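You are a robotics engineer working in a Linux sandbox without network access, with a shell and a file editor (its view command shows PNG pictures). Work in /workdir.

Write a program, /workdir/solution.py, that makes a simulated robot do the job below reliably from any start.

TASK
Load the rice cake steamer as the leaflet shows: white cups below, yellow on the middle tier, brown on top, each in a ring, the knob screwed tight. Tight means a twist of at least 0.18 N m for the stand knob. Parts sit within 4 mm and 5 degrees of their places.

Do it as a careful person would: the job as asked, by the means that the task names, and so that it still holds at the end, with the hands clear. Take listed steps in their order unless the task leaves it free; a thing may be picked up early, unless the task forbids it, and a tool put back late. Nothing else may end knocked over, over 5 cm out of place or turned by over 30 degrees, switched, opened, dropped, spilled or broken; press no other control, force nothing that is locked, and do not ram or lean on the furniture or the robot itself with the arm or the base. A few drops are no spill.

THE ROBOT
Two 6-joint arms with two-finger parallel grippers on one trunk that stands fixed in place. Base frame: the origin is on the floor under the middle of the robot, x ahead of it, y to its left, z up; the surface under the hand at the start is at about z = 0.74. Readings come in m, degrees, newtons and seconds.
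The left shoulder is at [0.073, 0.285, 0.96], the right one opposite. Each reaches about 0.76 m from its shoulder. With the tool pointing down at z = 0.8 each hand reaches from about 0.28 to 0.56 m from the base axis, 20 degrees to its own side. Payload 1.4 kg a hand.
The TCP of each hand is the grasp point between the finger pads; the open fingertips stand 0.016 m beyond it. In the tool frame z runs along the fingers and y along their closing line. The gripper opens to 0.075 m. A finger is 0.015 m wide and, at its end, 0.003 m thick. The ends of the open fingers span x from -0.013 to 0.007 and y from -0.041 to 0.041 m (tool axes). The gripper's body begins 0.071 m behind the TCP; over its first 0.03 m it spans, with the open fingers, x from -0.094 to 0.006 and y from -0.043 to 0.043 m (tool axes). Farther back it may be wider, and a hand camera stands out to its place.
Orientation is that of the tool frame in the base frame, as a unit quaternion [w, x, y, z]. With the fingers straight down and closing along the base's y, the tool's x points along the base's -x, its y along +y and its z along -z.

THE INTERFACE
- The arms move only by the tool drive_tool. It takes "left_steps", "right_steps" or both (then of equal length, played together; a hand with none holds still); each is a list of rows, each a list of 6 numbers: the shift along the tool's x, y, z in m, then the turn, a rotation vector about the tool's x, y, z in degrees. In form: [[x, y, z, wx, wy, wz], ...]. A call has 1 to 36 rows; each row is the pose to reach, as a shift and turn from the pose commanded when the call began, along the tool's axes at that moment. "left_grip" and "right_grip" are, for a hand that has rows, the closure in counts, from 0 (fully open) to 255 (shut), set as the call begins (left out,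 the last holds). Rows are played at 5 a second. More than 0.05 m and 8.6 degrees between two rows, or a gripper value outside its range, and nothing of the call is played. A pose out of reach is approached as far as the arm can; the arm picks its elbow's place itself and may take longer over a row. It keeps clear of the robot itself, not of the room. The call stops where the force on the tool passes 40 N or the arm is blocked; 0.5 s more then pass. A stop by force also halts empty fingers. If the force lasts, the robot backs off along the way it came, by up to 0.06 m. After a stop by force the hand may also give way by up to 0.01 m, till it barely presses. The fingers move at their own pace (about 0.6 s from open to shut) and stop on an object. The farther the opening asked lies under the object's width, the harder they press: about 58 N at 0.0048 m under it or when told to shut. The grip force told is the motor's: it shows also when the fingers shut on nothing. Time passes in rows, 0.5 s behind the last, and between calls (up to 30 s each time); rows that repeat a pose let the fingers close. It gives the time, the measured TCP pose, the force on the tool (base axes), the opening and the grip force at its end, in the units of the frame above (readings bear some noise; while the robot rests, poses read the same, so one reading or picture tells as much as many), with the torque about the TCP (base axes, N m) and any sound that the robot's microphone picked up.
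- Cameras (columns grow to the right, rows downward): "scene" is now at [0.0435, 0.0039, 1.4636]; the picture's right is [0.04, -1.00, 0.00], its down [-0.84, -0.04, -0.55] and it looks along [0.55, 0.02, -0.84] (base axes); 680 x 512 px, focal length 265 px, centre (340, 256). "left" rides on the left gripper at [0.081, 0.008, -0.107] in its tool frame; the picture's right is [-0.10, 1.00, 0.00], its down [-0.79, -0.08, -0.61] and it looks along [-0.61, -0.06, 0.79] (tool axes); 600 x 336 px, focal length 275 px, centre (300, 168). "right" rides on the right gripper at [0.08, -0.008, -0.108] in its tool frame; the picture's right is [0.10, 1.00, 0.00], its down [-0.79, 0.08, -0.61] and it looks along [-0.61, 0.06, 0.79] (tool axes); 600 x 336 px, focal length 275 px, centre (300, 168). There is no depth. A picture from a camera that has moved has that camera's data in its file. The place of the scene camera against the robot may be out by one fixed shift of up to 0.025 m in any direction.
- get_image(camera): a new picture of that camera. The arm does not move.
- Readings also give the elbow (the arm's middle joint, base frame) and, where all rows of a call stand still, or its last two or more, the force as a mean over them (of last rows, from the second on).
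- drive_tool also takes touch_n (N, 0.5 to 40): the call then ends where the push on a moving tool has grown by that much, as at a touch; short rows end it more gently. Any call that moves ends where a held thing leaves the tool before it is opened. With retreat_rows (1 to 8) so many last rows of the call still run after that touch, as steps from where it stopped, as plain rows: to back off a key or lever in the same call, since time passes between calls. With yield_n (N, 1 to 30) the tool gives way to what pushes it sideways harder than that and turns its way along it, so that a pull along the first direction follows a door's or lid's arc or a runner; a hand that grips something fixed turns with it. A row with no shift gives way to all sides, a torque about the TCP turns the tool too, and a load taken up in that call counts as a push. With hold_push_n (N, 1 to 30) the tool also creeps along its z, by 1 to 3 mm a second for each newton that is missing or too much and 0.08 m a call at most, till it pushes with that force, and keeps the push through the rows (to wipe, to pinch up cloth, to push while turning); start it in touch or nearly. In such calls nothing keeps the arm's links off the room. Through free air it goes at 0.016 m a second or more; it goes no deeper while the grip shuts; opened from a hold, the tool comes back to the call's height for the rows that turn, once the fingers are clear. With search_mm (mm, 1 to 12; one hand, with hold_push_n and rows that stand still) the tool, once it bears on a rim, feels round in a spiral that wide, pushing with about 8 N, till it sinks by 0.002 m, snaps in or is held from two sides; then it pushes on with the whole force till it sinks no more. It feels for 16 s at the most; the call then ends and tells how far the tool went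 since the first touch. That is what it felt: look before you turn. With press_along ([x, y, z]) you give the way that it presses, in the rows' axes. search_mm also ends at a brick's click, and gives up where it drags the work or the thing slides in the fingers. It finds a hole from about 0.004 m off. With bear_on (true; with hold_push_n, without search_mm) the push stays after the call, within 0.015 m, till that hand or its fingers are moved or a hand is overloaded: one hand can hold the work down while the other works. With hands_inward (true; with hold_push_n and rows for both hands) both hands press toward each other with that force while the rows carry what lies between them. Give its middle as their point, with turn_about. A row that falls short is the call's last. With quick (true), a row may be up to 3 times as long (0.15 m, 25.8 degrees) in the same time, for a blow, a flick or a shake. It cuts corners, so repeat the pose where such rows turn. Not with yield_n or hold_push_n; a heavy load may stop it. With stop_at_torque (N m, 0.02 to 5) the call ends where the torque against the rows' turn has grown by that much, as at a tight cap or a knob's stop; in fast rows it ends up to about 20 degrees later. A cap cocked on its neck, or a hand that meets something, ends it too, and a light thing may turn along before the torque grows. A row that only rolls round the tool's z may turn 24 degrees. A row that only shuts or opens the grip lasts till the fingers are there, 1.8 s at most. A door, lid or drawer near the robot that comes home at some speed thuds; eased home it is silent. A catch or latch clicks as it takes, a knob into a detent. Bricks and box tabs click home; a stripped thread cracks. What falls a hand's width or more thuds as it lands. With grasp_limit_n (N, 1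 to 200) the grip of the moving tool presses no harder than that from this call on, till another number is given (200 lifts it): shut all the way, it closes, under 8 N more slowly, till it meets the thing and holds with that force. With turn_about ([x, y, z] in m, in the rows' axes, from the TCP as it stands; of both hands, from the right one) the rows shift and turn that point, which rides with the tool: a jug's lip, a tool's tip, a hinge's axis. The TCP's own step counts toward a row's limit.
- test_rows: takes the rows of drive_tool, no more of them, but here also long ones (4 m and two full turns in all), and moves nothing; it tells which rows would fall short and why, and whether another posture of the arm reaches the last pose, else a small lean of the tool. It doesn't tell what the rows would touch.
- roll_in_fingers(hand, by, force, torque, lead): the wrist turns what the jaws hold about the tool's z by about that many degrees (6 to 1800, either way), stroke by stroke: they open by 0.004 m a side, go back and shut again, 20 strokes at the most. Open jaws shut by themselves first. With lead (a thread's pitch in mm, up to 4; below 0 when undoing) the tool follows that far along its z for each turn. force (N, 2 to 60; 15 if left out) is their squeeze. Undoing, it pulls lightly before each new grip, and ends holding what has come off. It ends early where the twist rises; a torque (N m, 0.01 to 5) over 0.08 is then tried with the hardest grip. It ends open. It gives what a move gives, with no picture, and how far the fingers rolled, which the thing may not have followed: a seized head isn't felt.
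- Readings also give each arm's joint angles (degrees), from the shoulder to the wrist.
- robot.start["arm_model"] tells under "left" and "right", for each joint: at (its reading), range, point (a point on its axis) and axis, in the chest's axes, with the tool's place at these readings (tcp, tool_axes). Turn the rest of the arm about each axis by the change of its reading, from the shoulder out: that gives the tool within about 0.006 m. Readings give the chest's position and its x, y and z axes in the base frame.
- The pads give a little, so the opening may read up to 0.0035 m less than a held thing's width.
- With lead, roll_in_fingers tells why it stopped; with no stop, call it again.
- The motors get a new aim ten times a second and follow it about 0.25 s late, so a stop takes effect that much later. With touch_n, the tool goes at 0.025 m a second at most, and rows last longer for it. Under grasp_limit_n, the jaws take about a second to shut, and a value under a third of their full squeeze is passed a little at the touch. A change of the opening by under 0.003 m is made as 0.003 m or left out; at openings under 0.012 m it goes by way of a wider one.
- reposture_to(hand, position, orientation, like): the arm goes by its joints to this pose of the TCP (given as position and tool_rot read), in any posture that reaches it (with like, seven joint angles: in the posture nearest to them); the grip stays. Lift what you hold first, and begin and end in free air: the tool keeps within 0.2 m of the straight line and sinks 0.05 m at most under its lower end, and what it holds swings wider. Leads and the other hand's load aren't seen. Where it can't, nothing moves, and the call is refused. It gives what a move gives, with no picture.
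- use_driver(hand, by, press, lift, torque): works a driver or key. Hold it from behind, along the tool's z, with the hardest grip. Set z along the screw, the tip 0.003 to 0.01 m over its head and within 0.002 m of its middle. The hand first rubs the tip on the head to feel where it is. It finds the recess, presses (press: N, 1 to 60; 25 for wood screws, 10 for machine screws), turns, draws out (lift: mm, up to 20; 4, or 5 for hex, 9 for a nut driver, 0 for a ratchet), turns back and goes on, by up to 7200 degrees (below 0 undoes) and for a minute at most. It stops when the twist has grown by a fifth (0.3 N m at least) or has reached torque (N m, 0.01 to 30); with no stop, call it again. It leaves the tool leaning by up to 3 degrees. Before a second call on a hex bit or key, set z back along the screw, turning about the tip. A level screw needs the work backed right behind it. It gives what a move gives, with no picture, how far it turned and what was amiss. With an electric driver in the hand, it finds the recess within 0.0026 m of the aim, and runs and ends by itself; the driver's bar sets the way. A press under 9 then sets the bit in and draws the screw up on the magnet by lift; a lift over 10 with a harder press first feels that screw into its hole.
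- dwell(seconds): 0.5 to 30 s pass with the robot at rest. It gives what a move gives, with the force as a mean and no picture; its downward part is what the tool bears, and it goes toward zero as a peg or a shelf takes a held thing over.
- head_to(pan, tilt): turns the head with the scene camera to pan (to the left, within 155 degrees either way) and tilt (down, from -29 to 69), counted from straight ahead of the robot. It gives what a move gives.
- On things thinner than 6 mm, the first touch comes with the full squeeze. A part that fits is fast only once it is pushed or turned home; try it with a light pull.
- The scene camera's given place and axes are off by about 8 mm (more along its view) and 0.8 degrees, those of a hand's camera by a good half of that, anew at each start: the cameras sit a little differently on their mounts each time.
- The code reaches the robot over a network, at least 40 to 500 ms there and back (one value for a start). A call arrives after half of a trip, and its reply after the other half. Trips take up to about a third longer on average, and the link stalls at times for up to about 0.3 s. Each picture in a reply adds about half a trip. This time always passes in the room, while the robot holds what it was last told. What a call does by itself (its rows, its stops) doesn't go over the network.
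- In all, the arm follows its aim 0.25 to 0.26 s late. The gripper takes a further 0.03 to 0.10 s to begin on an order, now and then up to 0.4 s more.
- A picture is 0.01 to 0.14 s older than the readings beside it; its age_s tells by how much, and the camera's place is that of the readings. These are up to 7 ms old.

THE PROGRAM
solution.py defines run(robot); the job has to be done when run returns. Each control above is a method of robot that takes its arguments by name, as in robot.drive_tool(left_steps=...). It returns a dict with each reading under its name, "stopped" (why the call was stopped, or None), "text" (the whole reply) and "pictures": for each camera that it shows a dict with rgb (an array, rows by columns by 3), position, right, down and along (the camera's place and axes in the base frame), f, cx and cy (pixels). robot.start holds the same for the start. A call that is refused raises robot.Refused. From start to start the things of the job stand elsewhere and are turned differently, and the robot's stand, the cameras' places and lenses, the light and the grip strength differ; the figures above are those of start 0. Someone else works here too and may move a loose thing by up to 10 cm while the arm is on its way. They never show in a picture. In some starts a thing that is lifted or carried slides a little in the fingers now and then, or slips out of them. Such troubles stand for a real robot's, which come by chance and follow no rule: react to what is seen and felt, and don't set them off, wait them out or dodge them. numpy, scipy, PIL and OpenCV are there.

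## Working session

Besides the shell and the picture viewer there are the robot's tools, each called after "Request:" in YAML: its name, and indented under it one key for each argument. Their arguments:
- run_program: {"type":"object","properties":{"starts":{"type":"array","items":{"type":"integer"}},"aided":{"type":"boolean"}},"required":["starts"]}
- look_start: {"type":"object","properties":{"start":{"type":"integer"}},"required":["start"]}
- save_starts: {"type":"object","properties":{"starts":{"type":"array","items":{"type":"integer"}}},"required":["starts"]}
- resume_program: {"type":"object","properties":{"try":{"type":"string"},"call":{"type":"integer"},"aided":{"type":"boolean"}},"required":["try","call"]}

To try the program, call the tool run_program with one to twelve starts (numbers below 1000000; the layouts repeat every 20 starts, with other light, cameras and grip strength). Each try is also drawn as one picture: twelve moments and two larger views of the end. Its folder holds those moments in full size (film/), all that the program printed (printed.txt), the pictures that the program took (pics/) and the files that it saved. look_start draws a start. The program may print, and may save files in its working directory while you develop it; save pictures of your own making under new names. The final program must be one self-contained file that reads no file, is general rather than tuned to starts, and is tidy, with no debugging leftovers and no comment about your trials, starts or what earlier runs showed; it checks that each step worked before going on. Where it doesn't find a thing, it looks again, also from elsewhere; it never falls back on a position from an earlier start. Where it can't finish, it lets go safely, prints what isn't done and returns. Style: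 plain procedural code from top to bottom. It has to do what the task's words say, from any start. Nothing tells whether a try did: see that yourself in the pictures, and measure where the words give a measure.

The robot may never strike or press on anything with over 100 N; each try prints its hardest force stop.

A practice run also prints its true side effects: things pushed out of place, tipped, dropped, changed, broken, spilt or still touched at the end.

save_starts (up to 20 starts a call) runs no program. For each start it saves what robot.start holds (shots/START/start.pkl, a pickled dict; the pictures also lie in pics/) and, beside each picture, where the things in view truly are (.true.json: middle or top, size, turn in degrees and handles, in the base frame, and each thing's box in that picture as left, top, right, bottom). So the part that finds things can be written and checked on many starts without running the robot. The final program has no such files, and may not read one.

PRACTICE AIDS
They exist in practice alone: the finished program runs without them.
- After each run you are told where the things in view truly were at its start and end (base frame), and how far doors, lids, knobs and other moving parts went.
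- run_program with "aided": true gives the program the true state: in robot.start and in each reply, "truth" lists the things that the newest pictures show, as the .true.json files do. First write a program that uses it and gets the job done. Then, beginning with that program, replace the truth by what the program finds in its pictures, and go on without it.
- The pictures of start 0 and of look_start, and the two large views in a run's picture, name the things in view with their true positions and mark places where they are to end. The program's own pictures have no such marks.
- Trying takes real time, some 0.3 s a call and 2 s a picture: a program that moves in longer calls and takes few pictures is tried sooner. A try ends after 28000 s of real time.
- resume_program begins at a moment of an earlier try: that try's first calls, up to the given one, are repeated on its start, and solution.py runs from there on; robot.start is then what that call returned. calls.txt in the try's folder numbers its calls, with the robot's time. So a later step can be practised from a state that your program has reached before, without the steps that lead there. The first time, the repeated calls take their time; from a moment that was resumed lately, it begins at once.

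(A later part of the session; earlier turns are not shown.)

```bash
cd /workdir; cat parts/20_cam.py parts/30_space.py
```

```text
# ---------------------------------------------------------------- pictures

def make_view(picture):
    u, _, vt = np.linalg.svd(np.array([picture["right"], picture["down"], picture["along"]], float).T)
    return {"rgb": picture["rgb"].astype(np.float32), "p": np.array(picture["position"], float), "R": u @ vt,
            "f": picture["f"], "c": np.array([picture["cx"] - 0.5, picture["cy"] - 0.5])}


def project(view, points):
    q = (np.asarray(points) - view["p"]) @ view["R"]
    return view["f"] * q[..., :2] / np.maximum(q[..., 2:], 1e-3) + view["c"]


def onto_plane(view, pixels, point, normal=UP):
    d = (np.asarray(pixels, float) - view["c"]) / view["f"]
    d = np.concatenate([d, np.ones(d.shape[:-1] + (1,))], -1) @ view["R"].T
    return view["p"] + d * (np.dot(point - view["p"], normal) / (d @ normal))[..., None]


def sample(image, pixels):
    """The image at sub-pixel places (rows, columns, 2); zero outside it."""
    pixels = pixels.astype(np.float32)
    return cv2.remap(image, pixels[..., 0], pixels[..., 1], cv2.INTER_LINEAR, borderValue=0)


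def warmth(rgb):
    """Red against blue: below zero on the mat, near zero on steel, above it on wood and batter."""
    return np.log((rgb[..., 0] + 6) / (rgb[..., 2] + 6))


def disc(radius):
    return cv2.getStructuringElement(cv2.MORPH_ELLIPSE, (2 * radius + 1, 2 * radius + 1))


def dark_spots(view, p, R, half):
    """Spots the size of a steam hole on the plane (p, R): their places on it and their pixels."""
    step = 0.0006
    g = np.arange(-half, half, step)
    X, Y = np.meshgrid(g, g)
    grey = sample(view["rgb"].mean(2) + 4, project(view, p + X[..., None] * R[:, 0] + Y[..., None] * R[:, 1]))
    inside = cv2.erode((grey > 0).astype(np.uint8), disc(7), borderValue=0) > 0
    soft = cv2.GaussianBlur(grey, (0, 0), 1.2)
    dip = cv2.GaussianBlur(1 - soft / np.maximum(cv2.morphologyEx(soft, cv2.MORPH_CLOSE, disc(8)), 1), (0, 0), 2)
    peaks = (dip == cv2.dilate(dip, disc(5))) & (dip > 0.08) & inside
    yy, xx = np.mgrid[-9:10, -9:10]
    rr = np.hypot(xx, yy)
    around = (rr > 7) & (rr < 9.5)
    slope = np.linalg.pinv(np.c_[np.ones(around.sum()), xx[around], yy[around]])
    spots = []
    for y, x in np.argwhere(peaks[9:-9, 9:-9]) + 9:
        patch = soft[y - 9:y + 10, x - 9:x + 10]
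        k = slope @ patch[around]
        dark = 1 - patch / np.maximum(k[0] + k[1] * xx + k[2] * yy, 1)
        depth = dark[rr < 2.5].mean()
        if depth > 0.1 and np.percentile(dark[around], 92) < 0.5 * depth:
            weight = np.clip(dark - 0.4 * depth, 0, 0.5 * depth) * (rr < 7.5)
            spots.append(np.array([g[x], g[y]]) + step * np.array([(weight * xx).sum(), (weight * yy).sum()]) / weight.sum())
    spots = np.array(spots).reshape(-1, 2)
    return spots, project(view, p + spots @ R[:, :2].T)


def pixel_slopes(view, p, R, points):
    """The pixels of a thing's points, and how they change with its shift and turn (radians)."""
    arms = points @ R.T
    q = (arms + p - view["p"]) @ view["R"]
    D = np.zeros((len(points), 2, 3))
    D[:, 0, 0] = D[:, 1, 1] = 1
    D[:, :, 2] = -q[:, :2] / q[:, 2:]
    D = (D * (view["f"] / q[:, 2])[:, None, None]) @ view["R"].T
    return view["f"] * q[:, :2] / q[:, 2:] + view["c"], np.concatenate([D, np.cross(arms[:, None, :], D)], 2)


def belief_rows(p, R, belief):
    """Least-squares rows that hold a thing near the place and axis that it is believed to have."""
    axis, spread, tilt = R[:, 2], np.broadcast_to(belief["spread"], 3), np.radians(belief["tilt"])
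    rows = np.zeros((6, 6))
    rows[:3, :3] = np.diag(1 / spread)
    rows[3:, 3:] = (np.eye(3) - np.outer(axis, axis)) / tilt + np.outer(axis, axis)
    return rows, np.r_[(belief["p"] - p) / spread, np.cross(axis, belief["R"][:, 2]) / tilt]


def fit_holes(view, spots, pairs, p, R, belief):
    """The plate's pose, and its covariance, from pairs {hole: spot}."""
    noise = 0.2
    for step in range(6):
        pixels, slopes = pixel_slopes(view, p, R, HOLES[list(pairs)])
        miss = (spots[list(pairs.values())] - pixels) / noise
        weight = 1 / np.sqrt(1 + (miss ** 2).sum(1) / 4 * (step > 2))
        rows, rest = belief_rows(p, R, belief)
        A = np.vstack([(slopes * weight[:, None, None]).reshape(-1, 6) / noise, rows])
        cov = np.linalg.inv(A.T @ A)
        change = cov @ A.T @ np.r_[(miss * weight[:, None]).ravel(), rest]
        p, R = p + change[:3], from_rotvec(np.degrees(change[3:])) @ R
    return p, R, cov


def grow_match(view, spots, pairs, p, R, belief):
    """Add holes to a match, those first whose pixels are best foretold."""
    for _ in range(8):
        p, R, cov = fit_holes(view, spots, pairs, p, R, belief)
        pixels, slopes = pixel_slopes(view, p, R, HOLES)
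        doubt = slopes @ cov @ slopes.transpose(0, 2, 1) + 0.09 * np.eye(2)
        miss = spots[None] - pixels[:, None]
        far = np.einsum("hsi,hij,hsj->hs", miss, np.linalg.inv(doubt), miss)
        fitting = [h for h in np.argsort(np.linalg.det(doubt)) if far[h].min() < 12]
        fresh = [h for h in fitting if h not in pairs][:max(2, len(pairs) // 2)]
        grown = {h: int(far[h].argmin()) for h in fitting if h in pairs or h in fresh}
        if grown == pairs:
            break
        pairs = grown
        if len(pairs) < 3:
            break
    return pairs, p, R, cov


def find_plate(view, p, R=np.eye(3), reach=0.05, spread=0.03, tilt=5.0, least=7):
    """The pose of a plate within reach of p, from the pattern of its steam holes, or None."""
    belief = {"p": p, "R": R, "spread": spread, "tilt": tilt}
    places, spots = dark_spots(view, p, R, 0.08 + reach)
    if len(places) < least:
        return None
    at, holes = places @ [1, 1j], HOLES[:, :2] @ [1, 1j]
    guesses = []
    for h, k in ((0, 1), (1, 2), (0, 2), (2, 3), (2, 4), (3, 4), (0, 5)):
        scale = (at[None] - at[:, None]) / (holes[k] - holes[h])
        middle = at[:, None] - scale * holes[h]
        for a, b in np.argwhere((abs(abs(scale) - 1) < 0.06 + tilt / 20) & (abs(middle) < reach)):
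            miss = abs(middle[a, b] + scale[a, b] * holes[:, None] - at[None]).min(1)
            guesses.append((-np.exp(-miss / 0.003).sum(), {h: a, k: b}, middle[a, b], np.angle(scale[a, b], deg=True)))
    best = ({},)
    for _, pairs, middle, yaw in sorted(guesses, key=lambda guess: guess[0])[:12]:
        match = grow_match(view, spots, pairs, p + R[:, :2] @ [middle.real, middle.imag], R @ turn(2, yaw), belief)
        best = max(best, match, key=lambda m: len(m[0]))
        if len(best[0]) >= 10:
            break
    if len(best[0]) < min(least, 5):
        return None
    places, spots = dark_spots(view, best[1], best[2], 0.082)
    gaps = np.linalg.norm(HOLES[:, None, :2] - places[None], axis=2)
    pairs = {h: int(gaps[h].argmin()) for h in range(len(HOLES)) if len(places) and gaps[h].min() < 0.001}
    if len(pairs) < 3:
        return None
    pairs, p, found, cov = grow_match(view, spots, pairs, best[1], best[2], belief)
    if len(pairs) < least:
        return None
    quarter = 90 * np.round(bearing((R.T @ found)[:, 0]) / 90)
    return {"p": p, "R": found @ turn(2, -quarter), "cov": cov, "holes": len(pairs)}


def finger_outline():
    """Points on the open fingers' outline in tool axes, with the picture's side that is outside."""
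    z = np.linspace(-0.024, 0.013, 20)
    back = np.c_[np.interp(z, [-0.024, 0, 0.01, 0.014], [-0.033, -0.018, -0.0098, -0.0062]), np.full(20, 0.0375), z]
    z = np.linspace(-0.044, 0.013, 20)
    front = np.c_[np.full(20, 0.0065), np.interp(z, [-0.045, -0.012, 0.004, 0.016], [0.0587, 0.0447, 0.0417, 0.0396]), z]
    one = np.vstack([back, front, np.tile([0.0055, 0.0388, 0.016], (5, 1))])
    outward = np.repeat([[-1.0, 0.0], [1.0, 0.0], [0.0, -1.0]], [20, 20, 5], axis=0)
    return np.vstack([one, one * [1, -1, 1]]), np.vstack([outward, outward * [-1, 1]])


def find_mount(arm, views):
    """Where the hand's camera really sits on its mount, from the fingers' outline in its pictures."""
    image = cv2.GaussianBlur(np.mean([np.log(v["rgb"].mean(2) + 20) for v in views], 0), (0, 0), 0.6)
    points, outward = finger_outline()
    place, axes = arm["told_mount"]

    def contrast(shifts, twist, gap):
        view = dict(views[0], p=place, R=from_rotvec(twist) @ axes)
        pixels = project(view, points - shifts[:, None])
        step = sample(image, pixels + gap * outward) - sample(image, pixels - gap * outward)
        return np.tanh(step / 0.6).mean(1)

    across, along = np.arange(-0.012, 0.0125, 0.001), np.arange(-0.024, 0.025, 0.002)
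    shifts = np.stack(np.meshgrid(across, across, along), -1).reshape(-1, 3) @ axes.T
    start = shifts[contrast(shifts, np.zeros(3), 2.0).argmax()]
    fit = minimize(lambda x: 0.002 * (x[3:] ** 2).sum() - contrast(x[None, :3] / 1000, x[3:], 0.9)[0],
                   np.r_[start * 1000, 0, 0, 0], method="Nelder-Mead",
                   options={"initial_simplex": np.r_[start * 1000, 0, 0, 0] + np.vstack([np.zeros(6), np.diag([1, 1, 1, .3, .3, .3])])})
    return np.r_[fit.x[:3] / 1000, fit.x[3:]], -fit.fun


# ---------------------------------------------------------------- free space

def hand_points(hand, opening):
    """Points on the surface of the fingers, gripper and camera, in tool axes."""
    half, points = opening / 2, []
    for z in np.linspace(0.016, -0.056, 10):
        back = np.interp(z, [-0.06, -0.02, 0, 0.016], [-0.075, -0.033, -0.019, -0.011])
        thick = np.interp(z, [-0.06, -0.045, -0.012, 0.016], [0.024, 0.021, 0.007, 0.003])
        points += [(x, s * (half + thick), z) for s in (-1, 1) for x in np.linspace(back, 0.007, int((0.007 - back) / 0.01) + 2)]
        points += [(x, s * half, z) for s in (-1, 1) for x in (back, 0.007)]
    for z, wide, step in ((-0.062, max(half + 0.024, 0.05), 0.01), (-0.08, 0.05, 0.02), (-0.1, 0.05, 0.02)):
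        xs, ys = np.linspace(-0.094, 0.007, int(0.1 / step) + 1), np.linspace(-wide, wide, int(0.1 / step) + 1)
        points += [(x, y, z) for x in xs for y in ys if z > -0.07 or x in xs[[0, -1]] or abs(y) == wide]
    points += [(-0.044 + 0.032 * np.cos(a), 0.032 * np.sin(a), z)
               for a in np.linspace(0, 2 * np.pi, 10, endpoint=False) for z in (-0.125, -0.15)]
    side = 0.008 if hand == "left" else -0.008
    cube = np.stack(np.meshgrid(*[[-0.017, 0, 0.017]] * 3), -1).reshape(-1, 3) @ turn(1, -37.6).T
    bracket = [(x, side * x / 0.08 + y, -0.115 - 0.2 * (0.08 - x)) for x in np.arange(-0.01, 0.08, 0.012) for y in (-0.007, 0.007)]
    return np.vstack([points, cube + [0.088, side, -0.116], bracket])


def circle(radius, z, count):
    a = np.linspace(0, 2 * np.pi, count, endpoint=False)
    return np.c_[radius * np.cos(a), radius * np.sin(a), np.full(count, z)]


def body_points(arm, opening=None):
    """The hand's points and those of what it holds."""
    points = hand_points(arm["hand"], arm["opening"] if opening is None else opening)
    held = arm["held"]
    if held is None:
        return points
    shape = {"cup": np.vstack([circle(CUP_R, 0, 12), circle(0.019, -CUP_H, 12)]),
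             "knob": np.vstack([circle(KNOB_R, 0, 8), circle(0.01, -KNOB_H, 8)]),
             "tier": np.vstack([circle(r, -PLATE_THICK, int(r * 450)) for r in np.linspace(0.006, PLATE_R, 7)])}[held["kind"]]
    return np.vstack([points, held["p"] + shape @ held["R"].T])


def top_plate(job):
    """The middle of the uppermost plate on the stand."""
    return job["stand"]["p"] + UP * TIER_PITCH * job["level"]


def ring_place(job, ring):
    return top_plate(job) + turn(2, job["top_yaw"] + 45 + 90 * ring) @ [RING_AT, 0, 0]


def obstacles(job, skip=None):
    """What stands on the table, as upright cylinders (x, y, radius, top)."""
    plate = top_plate(job)
    found = [(*plate[:2], PLATE_R, plate[2] + RING_H), (*plate[:2], SLEEVE_R, plate[2] + SLEEVE_H),
             (*plate[:2], POST_R, job["stand"]["p"][2] + POST_H)]
    found += [(*ring_place(job, ring)[:2], CUP_R, plate[2] + CUP_H) for ring in job["filled"]]
    for thing in job["things"]:
        x, y, z = thing["p"]
        if thing["kind"] == "tier":
            found.append((x, y, PLATE_R, z + RING_H + PLATE_R * np.sin(np.radians(lean(thing["R"])))))
        if thing is not skip:
            found.append({"cup": (x, y, CUP_R, z + CUP_R * np.sin(np.radians(lean(thing["R"])))),
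                          "knob": (x, y, KNOB_R, z), "tier": (x, y, SLEEVE_R, z + SLEEVE_H)}[thing["kind"]])
    return np.array(found + job["clutter"])


def clearance(job, arm, poses, points, cylinders):
    """For each pose, the least gap between the given points (or the wrist's motor) and the room."""
    R = axes_of(poses)
    q = inverse(arm["hand"], poses[:, :3], R)
    link = turn(2, q[:, 0]) @ turn(1, q[:, 1] + q[:, 2] + q[:, 3] - 180)
    motor = np.array([(x, y, z) for x in (0.04, 0.06, 0.085) for y, z in ((-0.03, 0), (-0.02, -0.025), (0, -0.033), (0.02, -0.025), (0.03, 0))])
    cloud = np.concatenate([points @ R.transpose(0, 2, 1),
                            motor @ link.transpose(0, 2, 1) - (R @ WRIST_TO_TCP)[:, None]], 1) + poses[:, None, :3]
    x, y, z = cloud.astype(np.float32).transpose(2, 0, 1)
    back = job["back"][np.clip((y - GRID_Y[0]) / GRID, 0, len(GRID_Y) - 1).astype(int)]
    gap = np.minimum.reduce([z - MAT_Z + 0.006, np.maximum(x - 0.17, z - 0.865), y - job["wall"],
                             0.866 * (back - x) + 0.5 * (z - TABLE_Z)]).min(1)
    for cx, cy, radius, top in cylinders:
        near = np.hypot(poses[:, 0] - cx, poses[:, 1] - cy) < radius + 0.22
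        near &= z.min(1) < top + 0.04
        if near.any():
            out, over = np.hypot(x[near] - cx, y[near] - cy) - radius, z[near] - top
            apart = np.where((out > 0) & (over > 0), np.hypot(out, over), np.maximum(out, over))
            gap[near] = np.minimum(gap[near], apart.min(1))
    return np.minimum(gap, 0.04)


def to_polar(hand, pose):
    offset = pose[:3] - SHOULDER[hand]
    return np.array([np.hypot(*offset[:2]), bearing(offset), pose[2], wrap(pose[3] - bearing(offset)), pose[4], pose[5]])


def from_polar(hand, polar):
    r, a = polar[..., 0], np.radians(polar[..., 1])
    return np.stack([SHOULDER[hand][0] + r * np.cos(a), SHOULDER[hand][1] + r * np.sin(a), polar[..., 2],
                     polar[..., 1] + polar[..., 3], polar[..., 4], polar[..., 5]], -1)


def leg_length(a, b):
    """The way between two polar poses, with a turn of 7 degrees counted as 0.04 m."""
    d = b - a
    shift = np.linalg.norm([d[0], np.radians(d[1]) * max(a[0], b[0]), d[2]])
    return max(shift, np.linalg.norm([d[1] + d[3], d[4], d[5]]) * 0.04 / 7)


def plan_route(job, arm, goal, skip=None):
    """The corners (polar poses) of a short route to the goal that keeps clear of everything, or None."""
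    hand, points, cylinders = arm["hand"], body_points(arm), obstacles(job, skip)
    start, end = to_polar(hand, true_pose(arm)), to_polar(hand, goal)
    routes = [[start, end]]
    rng = np.random.default_rng(0)
    for _ in range(400):
        top = min(max(start[2], end[2]) + rng.uniform(0, 0.15), 1.02) if rng.random() < 0.7 else rng.uniform(0.86, 1.0)
        pull = rng.choice([1, 1, 0.93, 0.85, 0.7], 2)
        first, last = start.copy(), end.copy()
        for corner, factor in zip((first, last), pull):
            corner[0], corner[2] = max(corner[0] * factor, min(corner[0], 0.24)), max(top, corner[2] - 0.1 * (factor < 1))
            corner[3] *= rng.choice([1, 1, 0.9])
        middle = (first + last) / 2
        middle[0] = max(middle[0] * rng.uniform(0.6, 1), 0.22)
        routes.append([start, first, last, end] if rng.random() < 0.6 else [start, first, middle, last, end])
    routes.sort(key=lambda route: sum(leg_length(a, b) + 0.03 for a, b in zip(route, route[1:])))
    ends = from_polar(hand, np.array([start, end]))
    end_gaps, end_room = clearance(job, arm, ends, points, cylinders), joint_room(joints_for(arm, ends))
    best, best_margin = None, -0.012
    for route in routes:
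        polar = np.vstack([np.linspace(a, b, int(leg_length(a, b) / 0.015) + 2) for a, b in zip(route, route[1:])])
        poses = from_polar(hand, polar)
        if joint_room(joints_for(arm, poses)).min() < min(0, end_room.min() - 0.3):
            continue
        away = np.linalg.norm(poses[:, None, :3] - ends[:, :3], axis=2) + 0.001 * abs(wrap(poses[:, None, 3] - ends[:, 3]))
        needed = np.minimum((end_gaps - 0.002 + 0.25 * np.maximum(away - 0.03, 0)).min(1), 0.022)
        if (clearance(job, arm, poses[::4], points, cylinders) - needed[::4]).min() < best_margin:
            continue
        gaps = clearance(job, arm, poses, points, cylinders)
        if (gaps >= needed).all():
            return route
        if (gaps - needed).min() > best_margin and (gaps > np.minimum(needed, 0.006)).all():
            best, best_margin = route, (gaps - needed).min()
    return best
```

```bash
cd /workdir; cat parts/40_move.py parts/60_plan.py parts/90_run.py
```

```text
# ---------------------------------------------------------------- moving

def read_place(reply, hand):
    w, x, y, z = reply[hand + "_tool_rot"]
    return np.array(reply[hand + "_position"]), Rotation.from_quat([x, y, z, w]).as_matrix()


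def read_joints(reply, hand):
    """The motors' angles, refined by the finer reading of the TCP's place."""
    p, R = read_place(reply, hand)
    q = np.array(reply[hand + "_joint angles"])[[0, 1, 3, 4, 5, 6]] * [1, 1, 1, 1, -1, -1] + [0, 0, 0, 0, 90, 0]
    if hand == "left":
        q *= [-1, 1, 1, 1, -1, -1]
    places = forward(hand, q + np.vstack([np.zeros(6), 0.01 * np.eye(6)]))[0]
    slopes = (places[1:] - places[0]).T / 0.01
    return q + slopes.T @ np.linalg.solve(slopes @ slopes.T + 1e-6 * np.eye(3), p - places[0])


def new_arm(start, hand):
    q = read_joints(start, hand)
    p, R = forward(hand, q)
    view = make_view(start["pictures"][hand])
    mount = R.T @ (view["p"] - p), R.T @ view["R"]
    return {"hand": hand, "q": q, "aim": q, "aim_known": False, "errors": np.zeros(13), "told_mount": mount,
            "mount": mount, "lag": np.array([-JOINT_FRICTION, JOINT_FRICTION]), "opening": FULL_OPENING,
            "held": None, "reply": start}


def take_readings(job, reply):
    for hand, arm in job["arms"].items():
        q = read_joints(reply, hand)
        arm["aim"] = arm["aim"] if arm["aim_known"] else q
        arm.update(q=q - JOINT_GIVE * (arm["aim"] - q), opening=reply[hand + "_opening"], reply=reply)


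def drive(job, arm, aims, opening=None, **options):
    """Play motor aims as rows. False where the robot cut the call short."""
    hand, aims = arm["hand"], list(aims)
    if opening is not None:
        options[hand + "_grip"] = int(np.clip(round(255 * (1 - opening / FULL_OPENING)), 0, 255))
    while aims:
        p0, R0 = forward(hand, arm["aim"])
        rows, last = [np.zeros(6)], arm["aim"]
        while aims and len(rows) <= 36 and np.linalg.norm(rows[-1][3:]) < 100:
            for share in (1, 0.5, 0.25, 0.1, 0.02):
                aim = last + share * (aims[0] - last)
                p, R = forward(hand, aim)
                row = np.r_[R0.T @ (p - p0), to_rotvec(R0.T @ R)]
                if np.linalg.norm((row - rows[-1])[:3]) < 0.049 and np.linalg.norm((row - rows[-1])[3:]) < 8.5:
                    break
            if share == 1:
                aims.pop(0)
            rows.append(row)
            last = aim
        reply = job["robot"].drive_tool(**{hand + "_steps": np.array(rows[1:]).tolist()}, **options)
        cut_short = reply["stopped"] or "as far as the arm can" in reply["text"]
        arm.update(aim=last, aim_known=arm["aim_known"] and not cut_short)
        take_readings(job, reply)
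        if cut_short:
            return False
    return True


def reset_aim(job, arm):
    """In free air, set the motors' aim to a known value."""
    q = np.clip(arm["q"], JOINT_LOW, JOINT_HIGH)
    p, R = forward(arm["hand"], q)
    x, y, z, w = Rotation.from_matrix(R).as_quat().tolist()
    try:
        reply = job["robot"].reposture_to(hand=arm["hand"], position=p.tolist(), orientation=[w, x, y, z])
    except job["robot"].Refused:
        return
    arm.update(aim=q, aim_known=not reply["stopped"])
    take_readings(job, reply)


def follow(job, arm, path, opening=None, rest=2):
    """Follow motor angles, leading each joint by the lag that its friction causes."""
    steps = np.diff(np.vstack([arm["q"], path]), axis=0)
    lead, aims = np.clip(arm["aim"] - arm["q"], *arm["lag"]), []
    for q, step in zip(path, steps):
        lead = np.clip(lead + 6 * step, *arm["lag"])
        aims.append(np.clip(q + lead, JOINT_LOW - 1.5, JOINT_HIGH + 1.5))
    done = drive(job, arm, aims + aims[-1:] * rest, opening)
    if done and arm["aim_known"] and np.linalg.norm(steps.sum(0)) > 25:
        lag = np.clip(arm["aim"] - arm["q"], -2.5 * JOINT_FRICTION, 2.5 * JOINT_FRICTION)
        for side, sign in enumerate((-1, 1)):
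            slid = (sign * steps[-3:].sum(0) > 0.5) & (sign * lag > 0)
            arm["lag"][side, slid] += 0.25 * (lag - arm["lag"][side])[slid]
    return done


def eased(start, end, rows):
    """Rows from start to end that begin and end gently."""
    pace = np.minimum(np.minimum(np.arange(rows) + 0.7, rows - np.arange(rows) - 0.6), 2.5)
    return start + (np.cumsum(pace) / pace.sum())[:, None] * (end - start)


def travel(job, arm, goal, opening=None, skip=None):
    """Go to a pose by a clear route."""
    if not arm["aim_known"]:
        reset_aim(job, arm)
    route = plan_route(job, arm, goal, skip)
    if route is None:
        return False
    stride = 0.042 if arm["held"] is None else 0.032
    legs = [eased(a, b, int(leg_length(a, b) / stride + 2.8)) for a, b in zip(route, route[1:]) if leg_length(a, b) > 0.001]
    polar = np.vstack(legs + [route[-1]])
    return follow(job, arm, joints_for(arm, from_polar(arm["hand"], polar)), opening)


def straight(job, arm, goal, stride=0.012, opening=None):
    """Go to a nearby pose in a straight line."""
    start = true_pose(arm)
    goal = np.r_[goal[:3], start[3] + wrap(goal[3] - start[3]), goal[4:]]
    rows = int(max(np.linalg.norm(goal[:3] - start[:3]) / stride, np.linalg.norm(goal[3:] - start[3:]) / 5) + 2.5)
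    return follow(job, arm, joints_for(arm, eased(start, goal, rows)), opening)


def settle(job, arm):
    """Wait till the arm is at rest."""
    for _ in range(5):
        before = true_place(arm)[0]
        take_readings(job, job["robot"].dwell(seconds=0.5))
        if np.linalg.norm(true_place(arm)[0] - before) < 0.0003:
            break


def look(job, arm):
    """A picture from the resting hand's camera, placed where that camera really is."""
    settle(job, arm)
    view = make_view(job["robot"].get_image(camera=arm["hand"])["pictures"][arm["hand"]])
    p, R = true_place(arm)
    return dict(view, p=p + R @ arm["mount"][0], R=R @ arm["mount"][1], q=arm["q"])


def look_from_head(job):
    view = make_view(job["robot"].get_image(camera="scene")["pictures"]["scene"])
    return dict(view, p=view["p"] + job["head_error"][:3], R=from_rotvec(job["head_error"][3:]) @ view["R"])


def park(job, arm):
    if np.linalg.norm(true_pose(arm)[:3] - PARK[arm["hand"]][:3]) > 0.03:
        travel(job, arm, PARK[arm["hand"]])


# ---------------------------------------------------------------- choosing a grip

GRIP_POINT = np.array([-0.002, 0.0, 0.004])
TILTS, HEADINGS = np.arange(-35, 46, 5.0), np.arange(-135, 136, 7.5)


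def pose_at(point, angles, tool_point=GRIP_POINT):
    """The poses with these angles that put a point of the tool at a point of the room."""
    angles = np.asarray(angles, float)
    R = axes_of(np.concatenate([np.zeros(angles.shape), angles], -1))
    return np.concatenate([point - R @ tool_point, angles], -1)


def rate_poses(job, arm, poses, points, skip=None, lift=0.035):
    """A mark for each working pose, from its room to move and its gap to other things; under 0 is unfit."""
    marks = np.full(len(poses), -9.0)
    room = np.minimum(joint_room(joints_for(arm, poses)), joint_room(joints_for(arm, raised(poses, lift))) + 1)
    fit = room > 0
    if fit.any():
        gap = clearance(job, arm, poses[fit], points, obstacles(job, skip))
        marks[fit] = np.minimum(np.minimum(room[fit] / 10, 1), np.minimum((gap - 0.002) / 0.01, 1))
    return marks


def cup_grips(job, arm, rim, skip=None, opening=0.066):
    """For each tilt, the best pose for taking or leaving a cup whose rim is at this place, and its mark."""
    toward = bearing(rim - SHOULDER[arm["hand"]])
    tilt, heading = [grid.ravel() for grid in np.meshgrid(TILTS, HEADINGS, indexing="ij")]
    poses = pose_at(rim - 0.006 * UP, np.c_[toward + heading, tilt, 0 * tilt])
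    points = hand_points(arm["hand"], opening)
    marks = rate_poses(job, arm, poses, points[points[:, 2] < 0.001], skip)
    marks = (marks * np.where(marks > 0, 1 - abs(heading) / 900 - abs(tilt) / 200, 1)).reshape(len(TILTS), -1)
    best = marks.argmax(1) + np.arange(len(TILTS)) * len(HEADINGS)
    return poses[best], marks.max(1)


def new_job(robot):
    return {"robot": robot, "arms": {hand: new_arm(robot.start, hand) for hand in HANDS}, "head_error": np.zeros(6),
            "stand": {"p": np.array([2.0, 0.0, MAT_Z]), "R": np.eye(3)}, "level": 0, "top_yaw": 0.0, "filled": [],
            "things": [], "clutter": [(0.4, 0.0, 1.0, 0.93)], "back": np.full(len(GRID_Y), 0.6), "wall": -0.62, "doubt": 0.035}


def run(robot):
    job = new_job(robot)
    for arm in job["arms"].values():
        park(job, arm)
    take_readings(job, robot.head_to(pan=15, tilt=58))
    ok = calibrate(job)
    print("calibrated", ok)
    look_from_head(job)
    return job
```

```bash
cd /workdir; cat parts/50_calib.py; cat dev/wrap.py dev/spy1.py dev/truthlib.py dev/e4.py dev/u2.py dev/t12.py
```

```text
# ---------------------------------------------------------------- the table, seen from the head

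def table_map(view, z):
    """The picture laid out on the table's grid, as if all that it shows were at height z."""
    X, Y = np.meshgrid(GRID_X, GRID_Y, indexing="ij")
    return sample(view["rgb"], project(view, np.stack([X, Y, np.full(X.shape, z)], -1)))


def map_room(job, view):
    """Find the mat, the foot of the leaflet behind it and the limit to the right."""
    image = cv2.GaussianBlur(table_map(view, MAT_Z), (0, 0), 1)
    lit = image.mean(2) > 20
    job["cast"] = np.median(warmth(image)[lit & (warmth(image) < np.percentile(warmth(image)[lit], 3) + 0.2)]) + 0.66
    warm = warmth(image) - job["cast"]
    rows, columns = np.nonzero(ndimage.binary_opening((warm < -0.42) & lit, disc(4)))
    if len(rows) < 5000:
        return False
    blue = GRID_X[rows] + 1j * GRID_Y[columns]
    boxes = [(w, np.percentile((blue / w).real, [0.4, 99.6]), np.percentile((blue / w).imag, [0.2, 99.8]))
             for w in np.exp(1j * np.radians(np.arange(-15, 15.1, 0.5)))]
    w, (near, far), (right, left) = min(boxes, key=lambda box: np.ptp(box[1]) * np.ptp(box[2]))
    grid = (GRID_X[:, None] + 1j * GRID_Y) / w
    job["mat"] = np.minimum.reduce([grid.real - near, far - grid.real, grid.imag - right, left - grid.imag])
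    job["wall"] = (w * (near + 1j * right)).imag - 0.3
    pale = (abs(warm) < 0.35) & lit & (grid.real > far + 0.02) & (grid.imag > right) & (grid.imag < left)
    pale = ndimage.binary_opening(ndimage.binary_closing(pale, disc(2)), np.ones((8, 35)))
    job["back"] = ndimage.minimum_filter1d(np.where(pale.any(0), GRID_X[pale.argmax(0)], 1.0), 41)
    return True


def on_map(field, p):
    return field[int(np.clip(round((p[0] - GRID_X[0]) / GRID), 0, len(GRID_X) - 1)),
                 int(np.clip(round((p[1] - GRID_Y[0]) / GRID), 0, len(GRID_Y) - 1))]


def steel_discs(job, view, count):
    """The rough middles of the plates: grey discs on a coloured ground."""
    image = table_map(view, MAT_Z + 0.01)
    grey = ((abs(warmth(image) - job["cast"]) < 0.3) & (image.mean(2) > 0.75 * np.median(image.mean(2)[job["mat"] > 0]))).astype(np.float32)
    inner, outer = np.pad(disc(38), 12).astype(np.float32), disc(50).astype(np.float32)
    outer[np.pad(disc(45), 5) > 0] = 0
    score = cv2.filter2D(grey, -1, inner / inner.sum() - outer / outer.sum()) * (job["mat"] > -0.04)
    middles = []
    while len(middles) < count and score.max() > 0.4:
        i, j = np.unravel_index(score.argmax(), score.shape)
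        middles.append(np.array([GRID_X[i], GRID_Y[j], MAT_Z + 0.01]))
        cv2.circle(score, (int(j), int(i)), 70, 0, -1)
    return middles


def post_contrast(view, middle):
    """How clearly a thin bar rises from a plate's middle."""
    foot, tip = project(view, middle + np.outer([0.06, 0.135], UP))
    across = np.array([tip[1] - foot[1], foot[0] - tip[0]]) / np.linalg.norm(tip - foot)
    unit = view["f"] * POST_R / np.linalg.norm(middle + 0.1 * UP - view["p"])
    strip = sample(view["rgb"], np.linspace(foot, tip, 24)[:, None] + np.outer(np.arange(-12, 13) * unit / 2, across))
    bend = np.linalg.norm(strip[:, 4:-4] - (strip[:, :-8] + strip[:, 8:]) / 2, axis=2)
    return float(np.percentile(bend[:, 4:-4], 30, axis=0).max())


# ---------------------------------------------------------------- calibration

def viewpoint(job, arm, target, distance=0.2, heading=None, tilt=None):
    """A free pose from which the hand's camera sees the target in front of its fingers."""
    hand = arm["hand"]
    toward = bearing(target - SHOULDER[hand])
    grid = np.stack(np.meshgrid(toward + np.arange(-105, 106, 15.0), np.arange(-20, 46, 10.0), [0.0],
                                distance * np.array([1, 1.2, 1.45, 1.75, 2.1])), -1).reshape(-1, 4)
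    R = axes_of(np.c_[np.zeros((len(grid), 3)), grid[:, :3]])
    sight = np.array([-0.4, 0, 0.917])
    poses = np.c_[target - (R @ sight) * grid[:, 3:] - R @ arm["mount"][0], grid[:, :3]]
    cost = grid[:, 3] / distance * 60 + abs(grid[:, 1] - (5 if tilt is None else tilt))
    cost += abs(wrap(grid[:, 0] - (true_pose(arm)[3] if heading is None else toward + heading))) * (0.1 if heading is None else 0.6)
    fit = (joint_room(joints_for(arm, poses)) > 5) & (np.hypot(*(poses[:, :2] - SHOULDER[hand][:2]).T) > 0.2)
    poses, cost = poses[fit], cost[fit]
    if len(poses):
        fit = clearance(job, arm, poses, body_points(arm), obstacles(job)) > job["doubt"]
        poses, cost = poses[fit], cost[fit]
    return poses[cost.argmin()] if len(poses) else None


def sighting(view, found, **labels):
    """A plate's pose in the camera's axes, weighted by how well it is known."""
    to_camera = np.kron(np.eye(2), view["R"].T)
    cov = to_camera @ found["cov"] @ to_camera.T
    if "hand" in labels:
        cov += np.diag([0.0005] * 3 + [0.002] * 3) ** 2
    return dict(labels, p=view["R"].T @ (found["p"] - view["p"]), R=view["R"].T @ found["R"],
                weight=np.linalg.cholesky(np.linalg.inv(cov)).T)


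def adjust(job, head, sightings, mounts, plates):
    """Fit the joints' offsets, the cameras' mounts and the plates' poses to all sightings."""
    def mount_of(hand, x):
        place, axes = job["arms"][hand]["told_mount"]
        return place + x[:3], from_rotvec(x[3:]) @ axes

    def misfit(x):
        arms, head_error, poses = dict(zip(HANDS, x[:38].reshape(2, 19))), x[38:44], x[44:].reshape(-1, 6)
        rows = []
        for seen in sightings:
            if "hand" in seen:
                p, R = real_forward(seen["hand"], arms[seen["hand"]], seen["q"])
                place, axes = mount_of(seen["hand"], arms[seen["hand"]][13:])
                p, R = p + R @ place, R @ axes
            else:
                p, R = head["p"] + head_error[:3], from_rotvec(head_error[3:]) @ head["R"]
            pose = poses[seen["plate"]]
            plate = from_rotvec([*pose[3:5], 0]) @ turn(2, pose[5])
            plate = plate @ turn(2, 90 * np.round(bearing((plate.T @ R @ seen["R"])[:, 0]) / 90))
            rows.append(seen["weight"] @ np.r_[R.T @ (pose[:3] - p) - seen["p"], cv2.Rodrigues(R.T @ plate @ seen["R"].T)[0][:, 0]])
        for hand, errors in arms.items():
            tips, ahead = np.array([[0.0055, 0.0388, 0.016], [0.0055, -0.0388, 0.016]]), np.array([0.0, 30, 90, 60, 0, 0])
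            (place, axes), (seen_place, seen_axes) = mount_of(hand, errors[13:]), mount_of(hand, mounts[hand])
            rows += [(errors[:10] - [0, 0, 0, 0, 0, 0, 0.45, 0.7, 0, 0]) / [1, 0.8, 1, 4, 4, 4, 0.2, 0.3, 0.7, 0.7], errors[16:] / 0.4,
                     (real_forward(hand, errors, ahead)[0] - forward(hand, ahead)[0]) / 0.003,
                     ((tips - place) @ axes - (tips - seen_place) @ seen_axes).ravel() / 0.0004]
        rows += [head_error / [0.015, 0.015, 0.015, 0.7, 0.7, 0.7],
                 (poses[0, 2:5] - [MAT_Z + STAND_PLATE_H, 0, 0]) / [0.0005, 0.05, 0.05]]
        return np.concatenate(rows)

    start = np.concatenate([np.r_[job["arms"][h]["errors"], mounts[h]] for h in HANDS] + [job["head_error"]]
                           + [np.r_[plate["p"], 0, 0, bearing(plate["R"][:, 0])] for plate in plates])
    scale = np.concatenate([[1] * 10 + [0.003] * 6 + [1] * 3] * 2 + [[0.003] * 3 + [1] * 3] * (1 + len(plates)))
    x = least_squares(misfit, start, x_scale=scale, max_nfev=8).x
    fit = least_squares(misfit, x, x_scale=scale, loss="soft_l1", f_scale=2, max_nfev=8)
    for hand, errors in zip(HANDS, fit.x[:38].reshape(2, 19)):
        job["arms"][hand].update(errors=errors[:13], mount=mount_of(hand, errors[13:]))
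    job["head_error"] = fit.x[38:44]
    for plate, pose in zip(plates, fit.x[44:].reshape(-1, 6)):
        plate.update(p=pose[:3], R=from_rotvec([*pose[3:5], 0]) @ turn(2, pose[5]))
    return np.linalg.norm(fit.fun[:6 * len(sightings)].reshape(-1, 6), axis=1)


def calibrate(job):
    """Find the plates, and use them to learn where the hands and cameras really are."""
    job["head_error"] = np.zeros(6)
    head = look_from_head(job)
    middles = steel_discs(job, head, 3) if map_room(job, head) else []
    if len(middles) < 3:
        return False
    middles.sort(key=lambda middle: -post_contrast(head, middle))
    plates, sightings = [], []
    for index, middle in enumerate(middles):
        p = onto_plane(head, project(head, middle), UP * (MAT_Z + (PLATE_THICK if index else STAND_PLATE_H)))
        plates.append({"kind": "tier", "p": p, "R": np.eye(3)})
        seen = find_plate(head, p, reach=0.02)
        if seen:
            sightings.append(sighting(head, seen, plate=index))
            plates[-1]["R"] = seen["R"]
    job.update(stand=plates[0], things=plates[1:], doubt=0.035, clutter=[(*plates[0]["p"][:2], 0.03, MAT_Z + 0.17), (0.4, 0.0, 1.0, MAT_Z + 0.05)])
    mounts = {}
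    for hand, arm in job["arms"].items():
        views = [make_view(job["robot"].start["pictures"][hand])]
        tour = [(0, -50, 0), (0, 0, 25), (0, 50, 0), (0, 0, -10)] + [(1, -60, 10), (2, 60, -10)] * (hand == "left")
        for index, heading, tilt in tour:
            pose = viewpoint(job, arm, plates[index]["p"], 0.24, heading, tilt)
            if pose is not None and travel(job, arm, pose):
                views.append(look(job, arm))
                for number, plate in enumerate(plates):
                    seen = find_plate(views[-1], plate["p"], reach=0.08, least=9)
                    if seen:
                        sightings.append(sighting(views[-1], seen, plate=number, hand=hand, q=views[-1]["q"]))
        park(job, arm)
        mounts[hand], contrast = find_mount(arm, views)
        if contrast < 0.1 or sum(seen.get("hand") == hand for seen in sightings) < 2:
            return False
    misses = adjust(job, head, sightings, mounts, plates)
    job.update(doubt=0.022, clutter=[], top_yaw=bearing(plates[0]["R"][:, 0]))
    return misses.max() < 12



# ======================= development wrapper =======================
import pickle as _pk, time as _tm, types as _ty, traceback as _tb
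_LOG=[]
_main=run
def _spy(name,show):
    f=globals()[name]
    def g(*a,**k):
        t=_tm.process_time();r=f(*a,**k);s=show(a,k,r)
        if s is not None: print('  [%d] %s %s (%.1fs)'%(len(_LOG),name,s,_tm.process_time()-t))
        return r
    globals()[name]=g
def _state(job):
    d={k:v for k,v in job.items() if k not in('robot','mat')}
    d['arms']={h:{k:v for k,v in a.items() if k!='reply'} for h,a in job['arms'].items()}
    return _pk.dumps(d)
_JOB=[]
_nj=new_job
def new_job(robot):
    _JOB.append(_nj(robot));return _JOB[-1]
def _proxy(robot):
    P=_ty.SimpleNamespace(start=robot.start,Refused=robot.Refused)
    def mk(n):
        def f(**k):
            r=getattr(robot,n)(**k)
            _LOG.append((n,k,r,_state(_JOB[-1]) if _JOB and n=='get_image' else None))
            if n!='get_image':
                x=[l for l in r['text'].split('\n') if not l.startswith(('left_','right_','time_s','chest','head pan')) and 'joints allow' not in l]
                if x or r['stopped']: print('  [%d] %s'%(len(_LOG),n),r['stopped'],x)
            return r
        return f
    for n in ('drive_tool','get_image','reposture_to','head_to','dwell','test_rows','roll_in_fingers'): setattr(P,n,mk(n))
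    return P
np.set_printoptions(precision=4,suppress=True,linewidth=170)
def run(robot):
    try: (globals().get('dev_main') or _main)(_proxy(robot))
    except Exception: _tb.print_exc(file=__import__('sys').stdout)
    finally: _pk.dump(dict(start=robot.start,log=_LOG,end=_state(_JOB[-1]) if _JOB else None,mat=_JOB[-1].get('mat') if _JOB else None),open('log.pkl','wb'))
_spy('adjust',lambda a,k,r:'n=%d max=%.1f med=%.1f'%(len(r),r.max(),np.median(r)))
_spy('travel',lambda a,k,r:None if r else 'FAILED %s'%a[2])

def _truth(robot):
    T={}
    for e in [robot.start]+[e[2] for e in _LOG]:
        for t in e.get('truth',[]): T[(t['name'],round(t['centre'][0],2),round(t['centre'][1],2))]=t
    return list(T.values())
def _things_from_truth(job,T):
    A=[];B=[]
    for t in T:
        if 'steamer' in t['name']:
            c=np.array(t['centre']);pl=min([job['stand']]+job['things'][:2],key=lambda p:flat_distance(p['p'],c))
            A.append(c[0]+1j*c[1]);B.append(pl['p'][0]+1j*pl['p'][1])
    A,B=np.array(A),np.array(B);r=((A-A.mean()).conj()*(B-B.mean())).sum();r/=abs(r)
    print('gauge rot %.2f shift %s resid %s'%(np.angle(r,deg=True),np.round(1000*(B-A).mean(),1),(abs(B.mean()+r*(A-A.mean())-B)*1000).round(1)))
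    job['gauge']=(A.mean(),B.mean(),r)
    for t in T:
        c=np.array(t['centre']);w=B.mean()+r*(c[0]+1j*c[1]-A.mean());n=t['name']
        if 'cup' in n: job['things'].append(dict(kind='cup',colour=n.split()[0],p=np.array([w.real,w.imag,c[2]+0.014]),R=np.eye(3),tilt=t.get('tilt',0)))
        if 'knob' in n: job['things'].append(dict(kind='knob',p=np.array([w.real,w.imag,c[2]+0.0125]),R=np.eye(3)))
def _setup(robot):
    job=new_job(robot)
    for arm in job["arms"].values(): park(job,arm)
    take_readings(job,robot.head_to(pan=15,tilt=58))
    print('calibrated',calibrate(job))
    _things_from_truth(job,_truth(robot))
    return job
def dev_main(robot):
    job=_setup(robot)
    rng=np.random.default_rng(int(job['stand']['p'][0]*1e6))
    arm=job['arms']['right'];tags=job['tags']={}
    for t in job['things']:
        if t.get('tilt'):
            P,m=cup_grips(job,arm,t['p'],t)
            if m.max()>0 and travel(job,arm,raised(P[m.argmax()],0.045)): look(job,arm);tags[len(_LOG)-1]=('tilted',t)
    for colour in COLOURS:
        cups=[t for t in job['things'] if t.get('colour')==colour and not t['tilt']]
        opts=[(t,P[i]) for t in cups for P,m in [cup_grips(job,arm,t['p'],t)] for i in np.flatnonzero(m>0.6)]
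        if not opts: continue
        t,pose=opts[rng.integers(len(opts))]
        if not travel(job,arm,raised(pose,0.045),opening=0.07): continue
        look(job,arm);tags[len(_LOG)-1]=('hover',t)
        straight(job,arm,pose)
        drive(job,arm,[arm['aim']]*7,opening=0,grasp_limit_n=15)
        p,R=true_place(arm);held=R.T@(t['p']-p),R.T
        straight(job,arm,raised(pose,0.04))
        look(job,arm);tags[len(_LOG)-1]=('held',t,held)
        straight(job,arm,pose)
        drive(job,arm,[arm['aim']]*3,opening=0.07)
        straight(job,arm,raised(pose,0.04))
    park(job,arm)
    knob=[t for t in job['things'] if t['kind']=='knob'][0]
    arm=job['arms']['left']
    P,m=cup_grips(job,arm,knob['p'],knob)
    if m.max()>0 and travel(job,arm,raised(P[m.argmax()],0.04)): look(job,arm);tags[len(_LOG)-1]=('knob',knob)
    park(job,arm)
import sys,pickle,glob,json,cv2,numpy as np
sys.path.insert(0,'/workdir/dev')
from mont import mont
from sol import *
np.set_printoptions(precision=4,suppress=True,linewidth=170)
def load(run):
    f=sorted(glob.glob(f'/workdir/runs/{run}*/log.pkl'))[0]
    return pickle.load(open(f,'rb'))
def entry_view(L,i):
    """calibrated view and job state of log entry i (0-based)"""
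    n,k,r,st=L['log'][i];job=pickle.loads(st);job['mat']=L['mat'];cam=k['camera']
    v=make_view(r['pictures'][cam])
    if cam=='scene':
        return dict(v,p=v['p']+job['head_error'][:3],R=from_rotvec(job['head_error'][3:])@v['R']),job
    arm=job['arms'][cam];v['q']=arm['q'];p,R=true_place(arm)
    return dict(v,p=p+R@arm['mount'][0],R=R@arm['mount'][1]),job
def bgr(v): return np.clip(v['rgb'],0,255).astype(np.uint8)[...,::-1].copy()
def images(L,cam=None): return [i for i,e in enumerate(L['log']) if e[0]=='get_image' and (cam is None or e[1]['camera']==cam or (cam=='hand' and e[1]['camera']!='scene'))]
from u2 import *
L=load(sys.argv[1]);im=images(L,'hand');im=[i for i in im if int(sys.argv[2])<i<int(sys.argv[3])]
ims=[]
for i in im:
    a=bgr(entry_view(L,i)[0]);cv2.putText(a,str(i),(5,25),0,0.9,(0,255,0),2);ims.append(a)
mont(ims,3,scale=float(sys.argv[4]) if len(sys.argv)>4 else 0.7)
```

```bash
cd /workdir; ls runs/015_start35 runs/015_start35/film; cat runs/015_start35/printed.txt | head -40; cd dev; python3 t12.py 015 40 200 0.8; cat mont.py
```

```text
runs/015_start35:
calls.txt
film
film.png
log.pkl
pics
printed.txt
solution.py

runs/015_start35/film:
00_0s.png
01_11s.png
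02_31s.png
03_43s.png
04_56s.png
05_73s.png
06_89s.png
07_111s.png
08_126s.png
09_140s.png
10_172s.png
11_193s.png
  [43] adjust n=22 max=2.6 med=1.0 (1.5s)
calibrated True
gauge rot 0.19 shift (-2+3.4j) resid [0.3 0.3 0.4]
import sys,cv2,numpy as np
def mont(ims,cols,out='/workdir/tmp/a.png',scale=1):
    ims=[cv2.imread(i) if isinstance(i,str) else i for i in ims]
    h=max(i.shape[0] for i in ims);w=max(i.shape[1] for i in ims)
    ims=[cv2.copyMakeBorder(i,0,h-i.shape[0],0,w-i.shape[1],0) for i in ims]
    while len(ims)%cols: ims.append(ims[0]*0)
    m=np.vstack([np.hstack(ims[i:i+cols]) for i in range(0,len(ims),cols)])
    if scale!=1: m=cv2.resize(m,None,fx=scale,fy=scale,interpolation=cv2.INTER_CUBIC if scale>1 else cv2.INTER_AREA)
    cv2.imwrite(out,m)
if __name__=='__main__': mont(sys.argv[4:],int(sys.argv[2]),sys.argv[1],float(sys.argv[3]))
```

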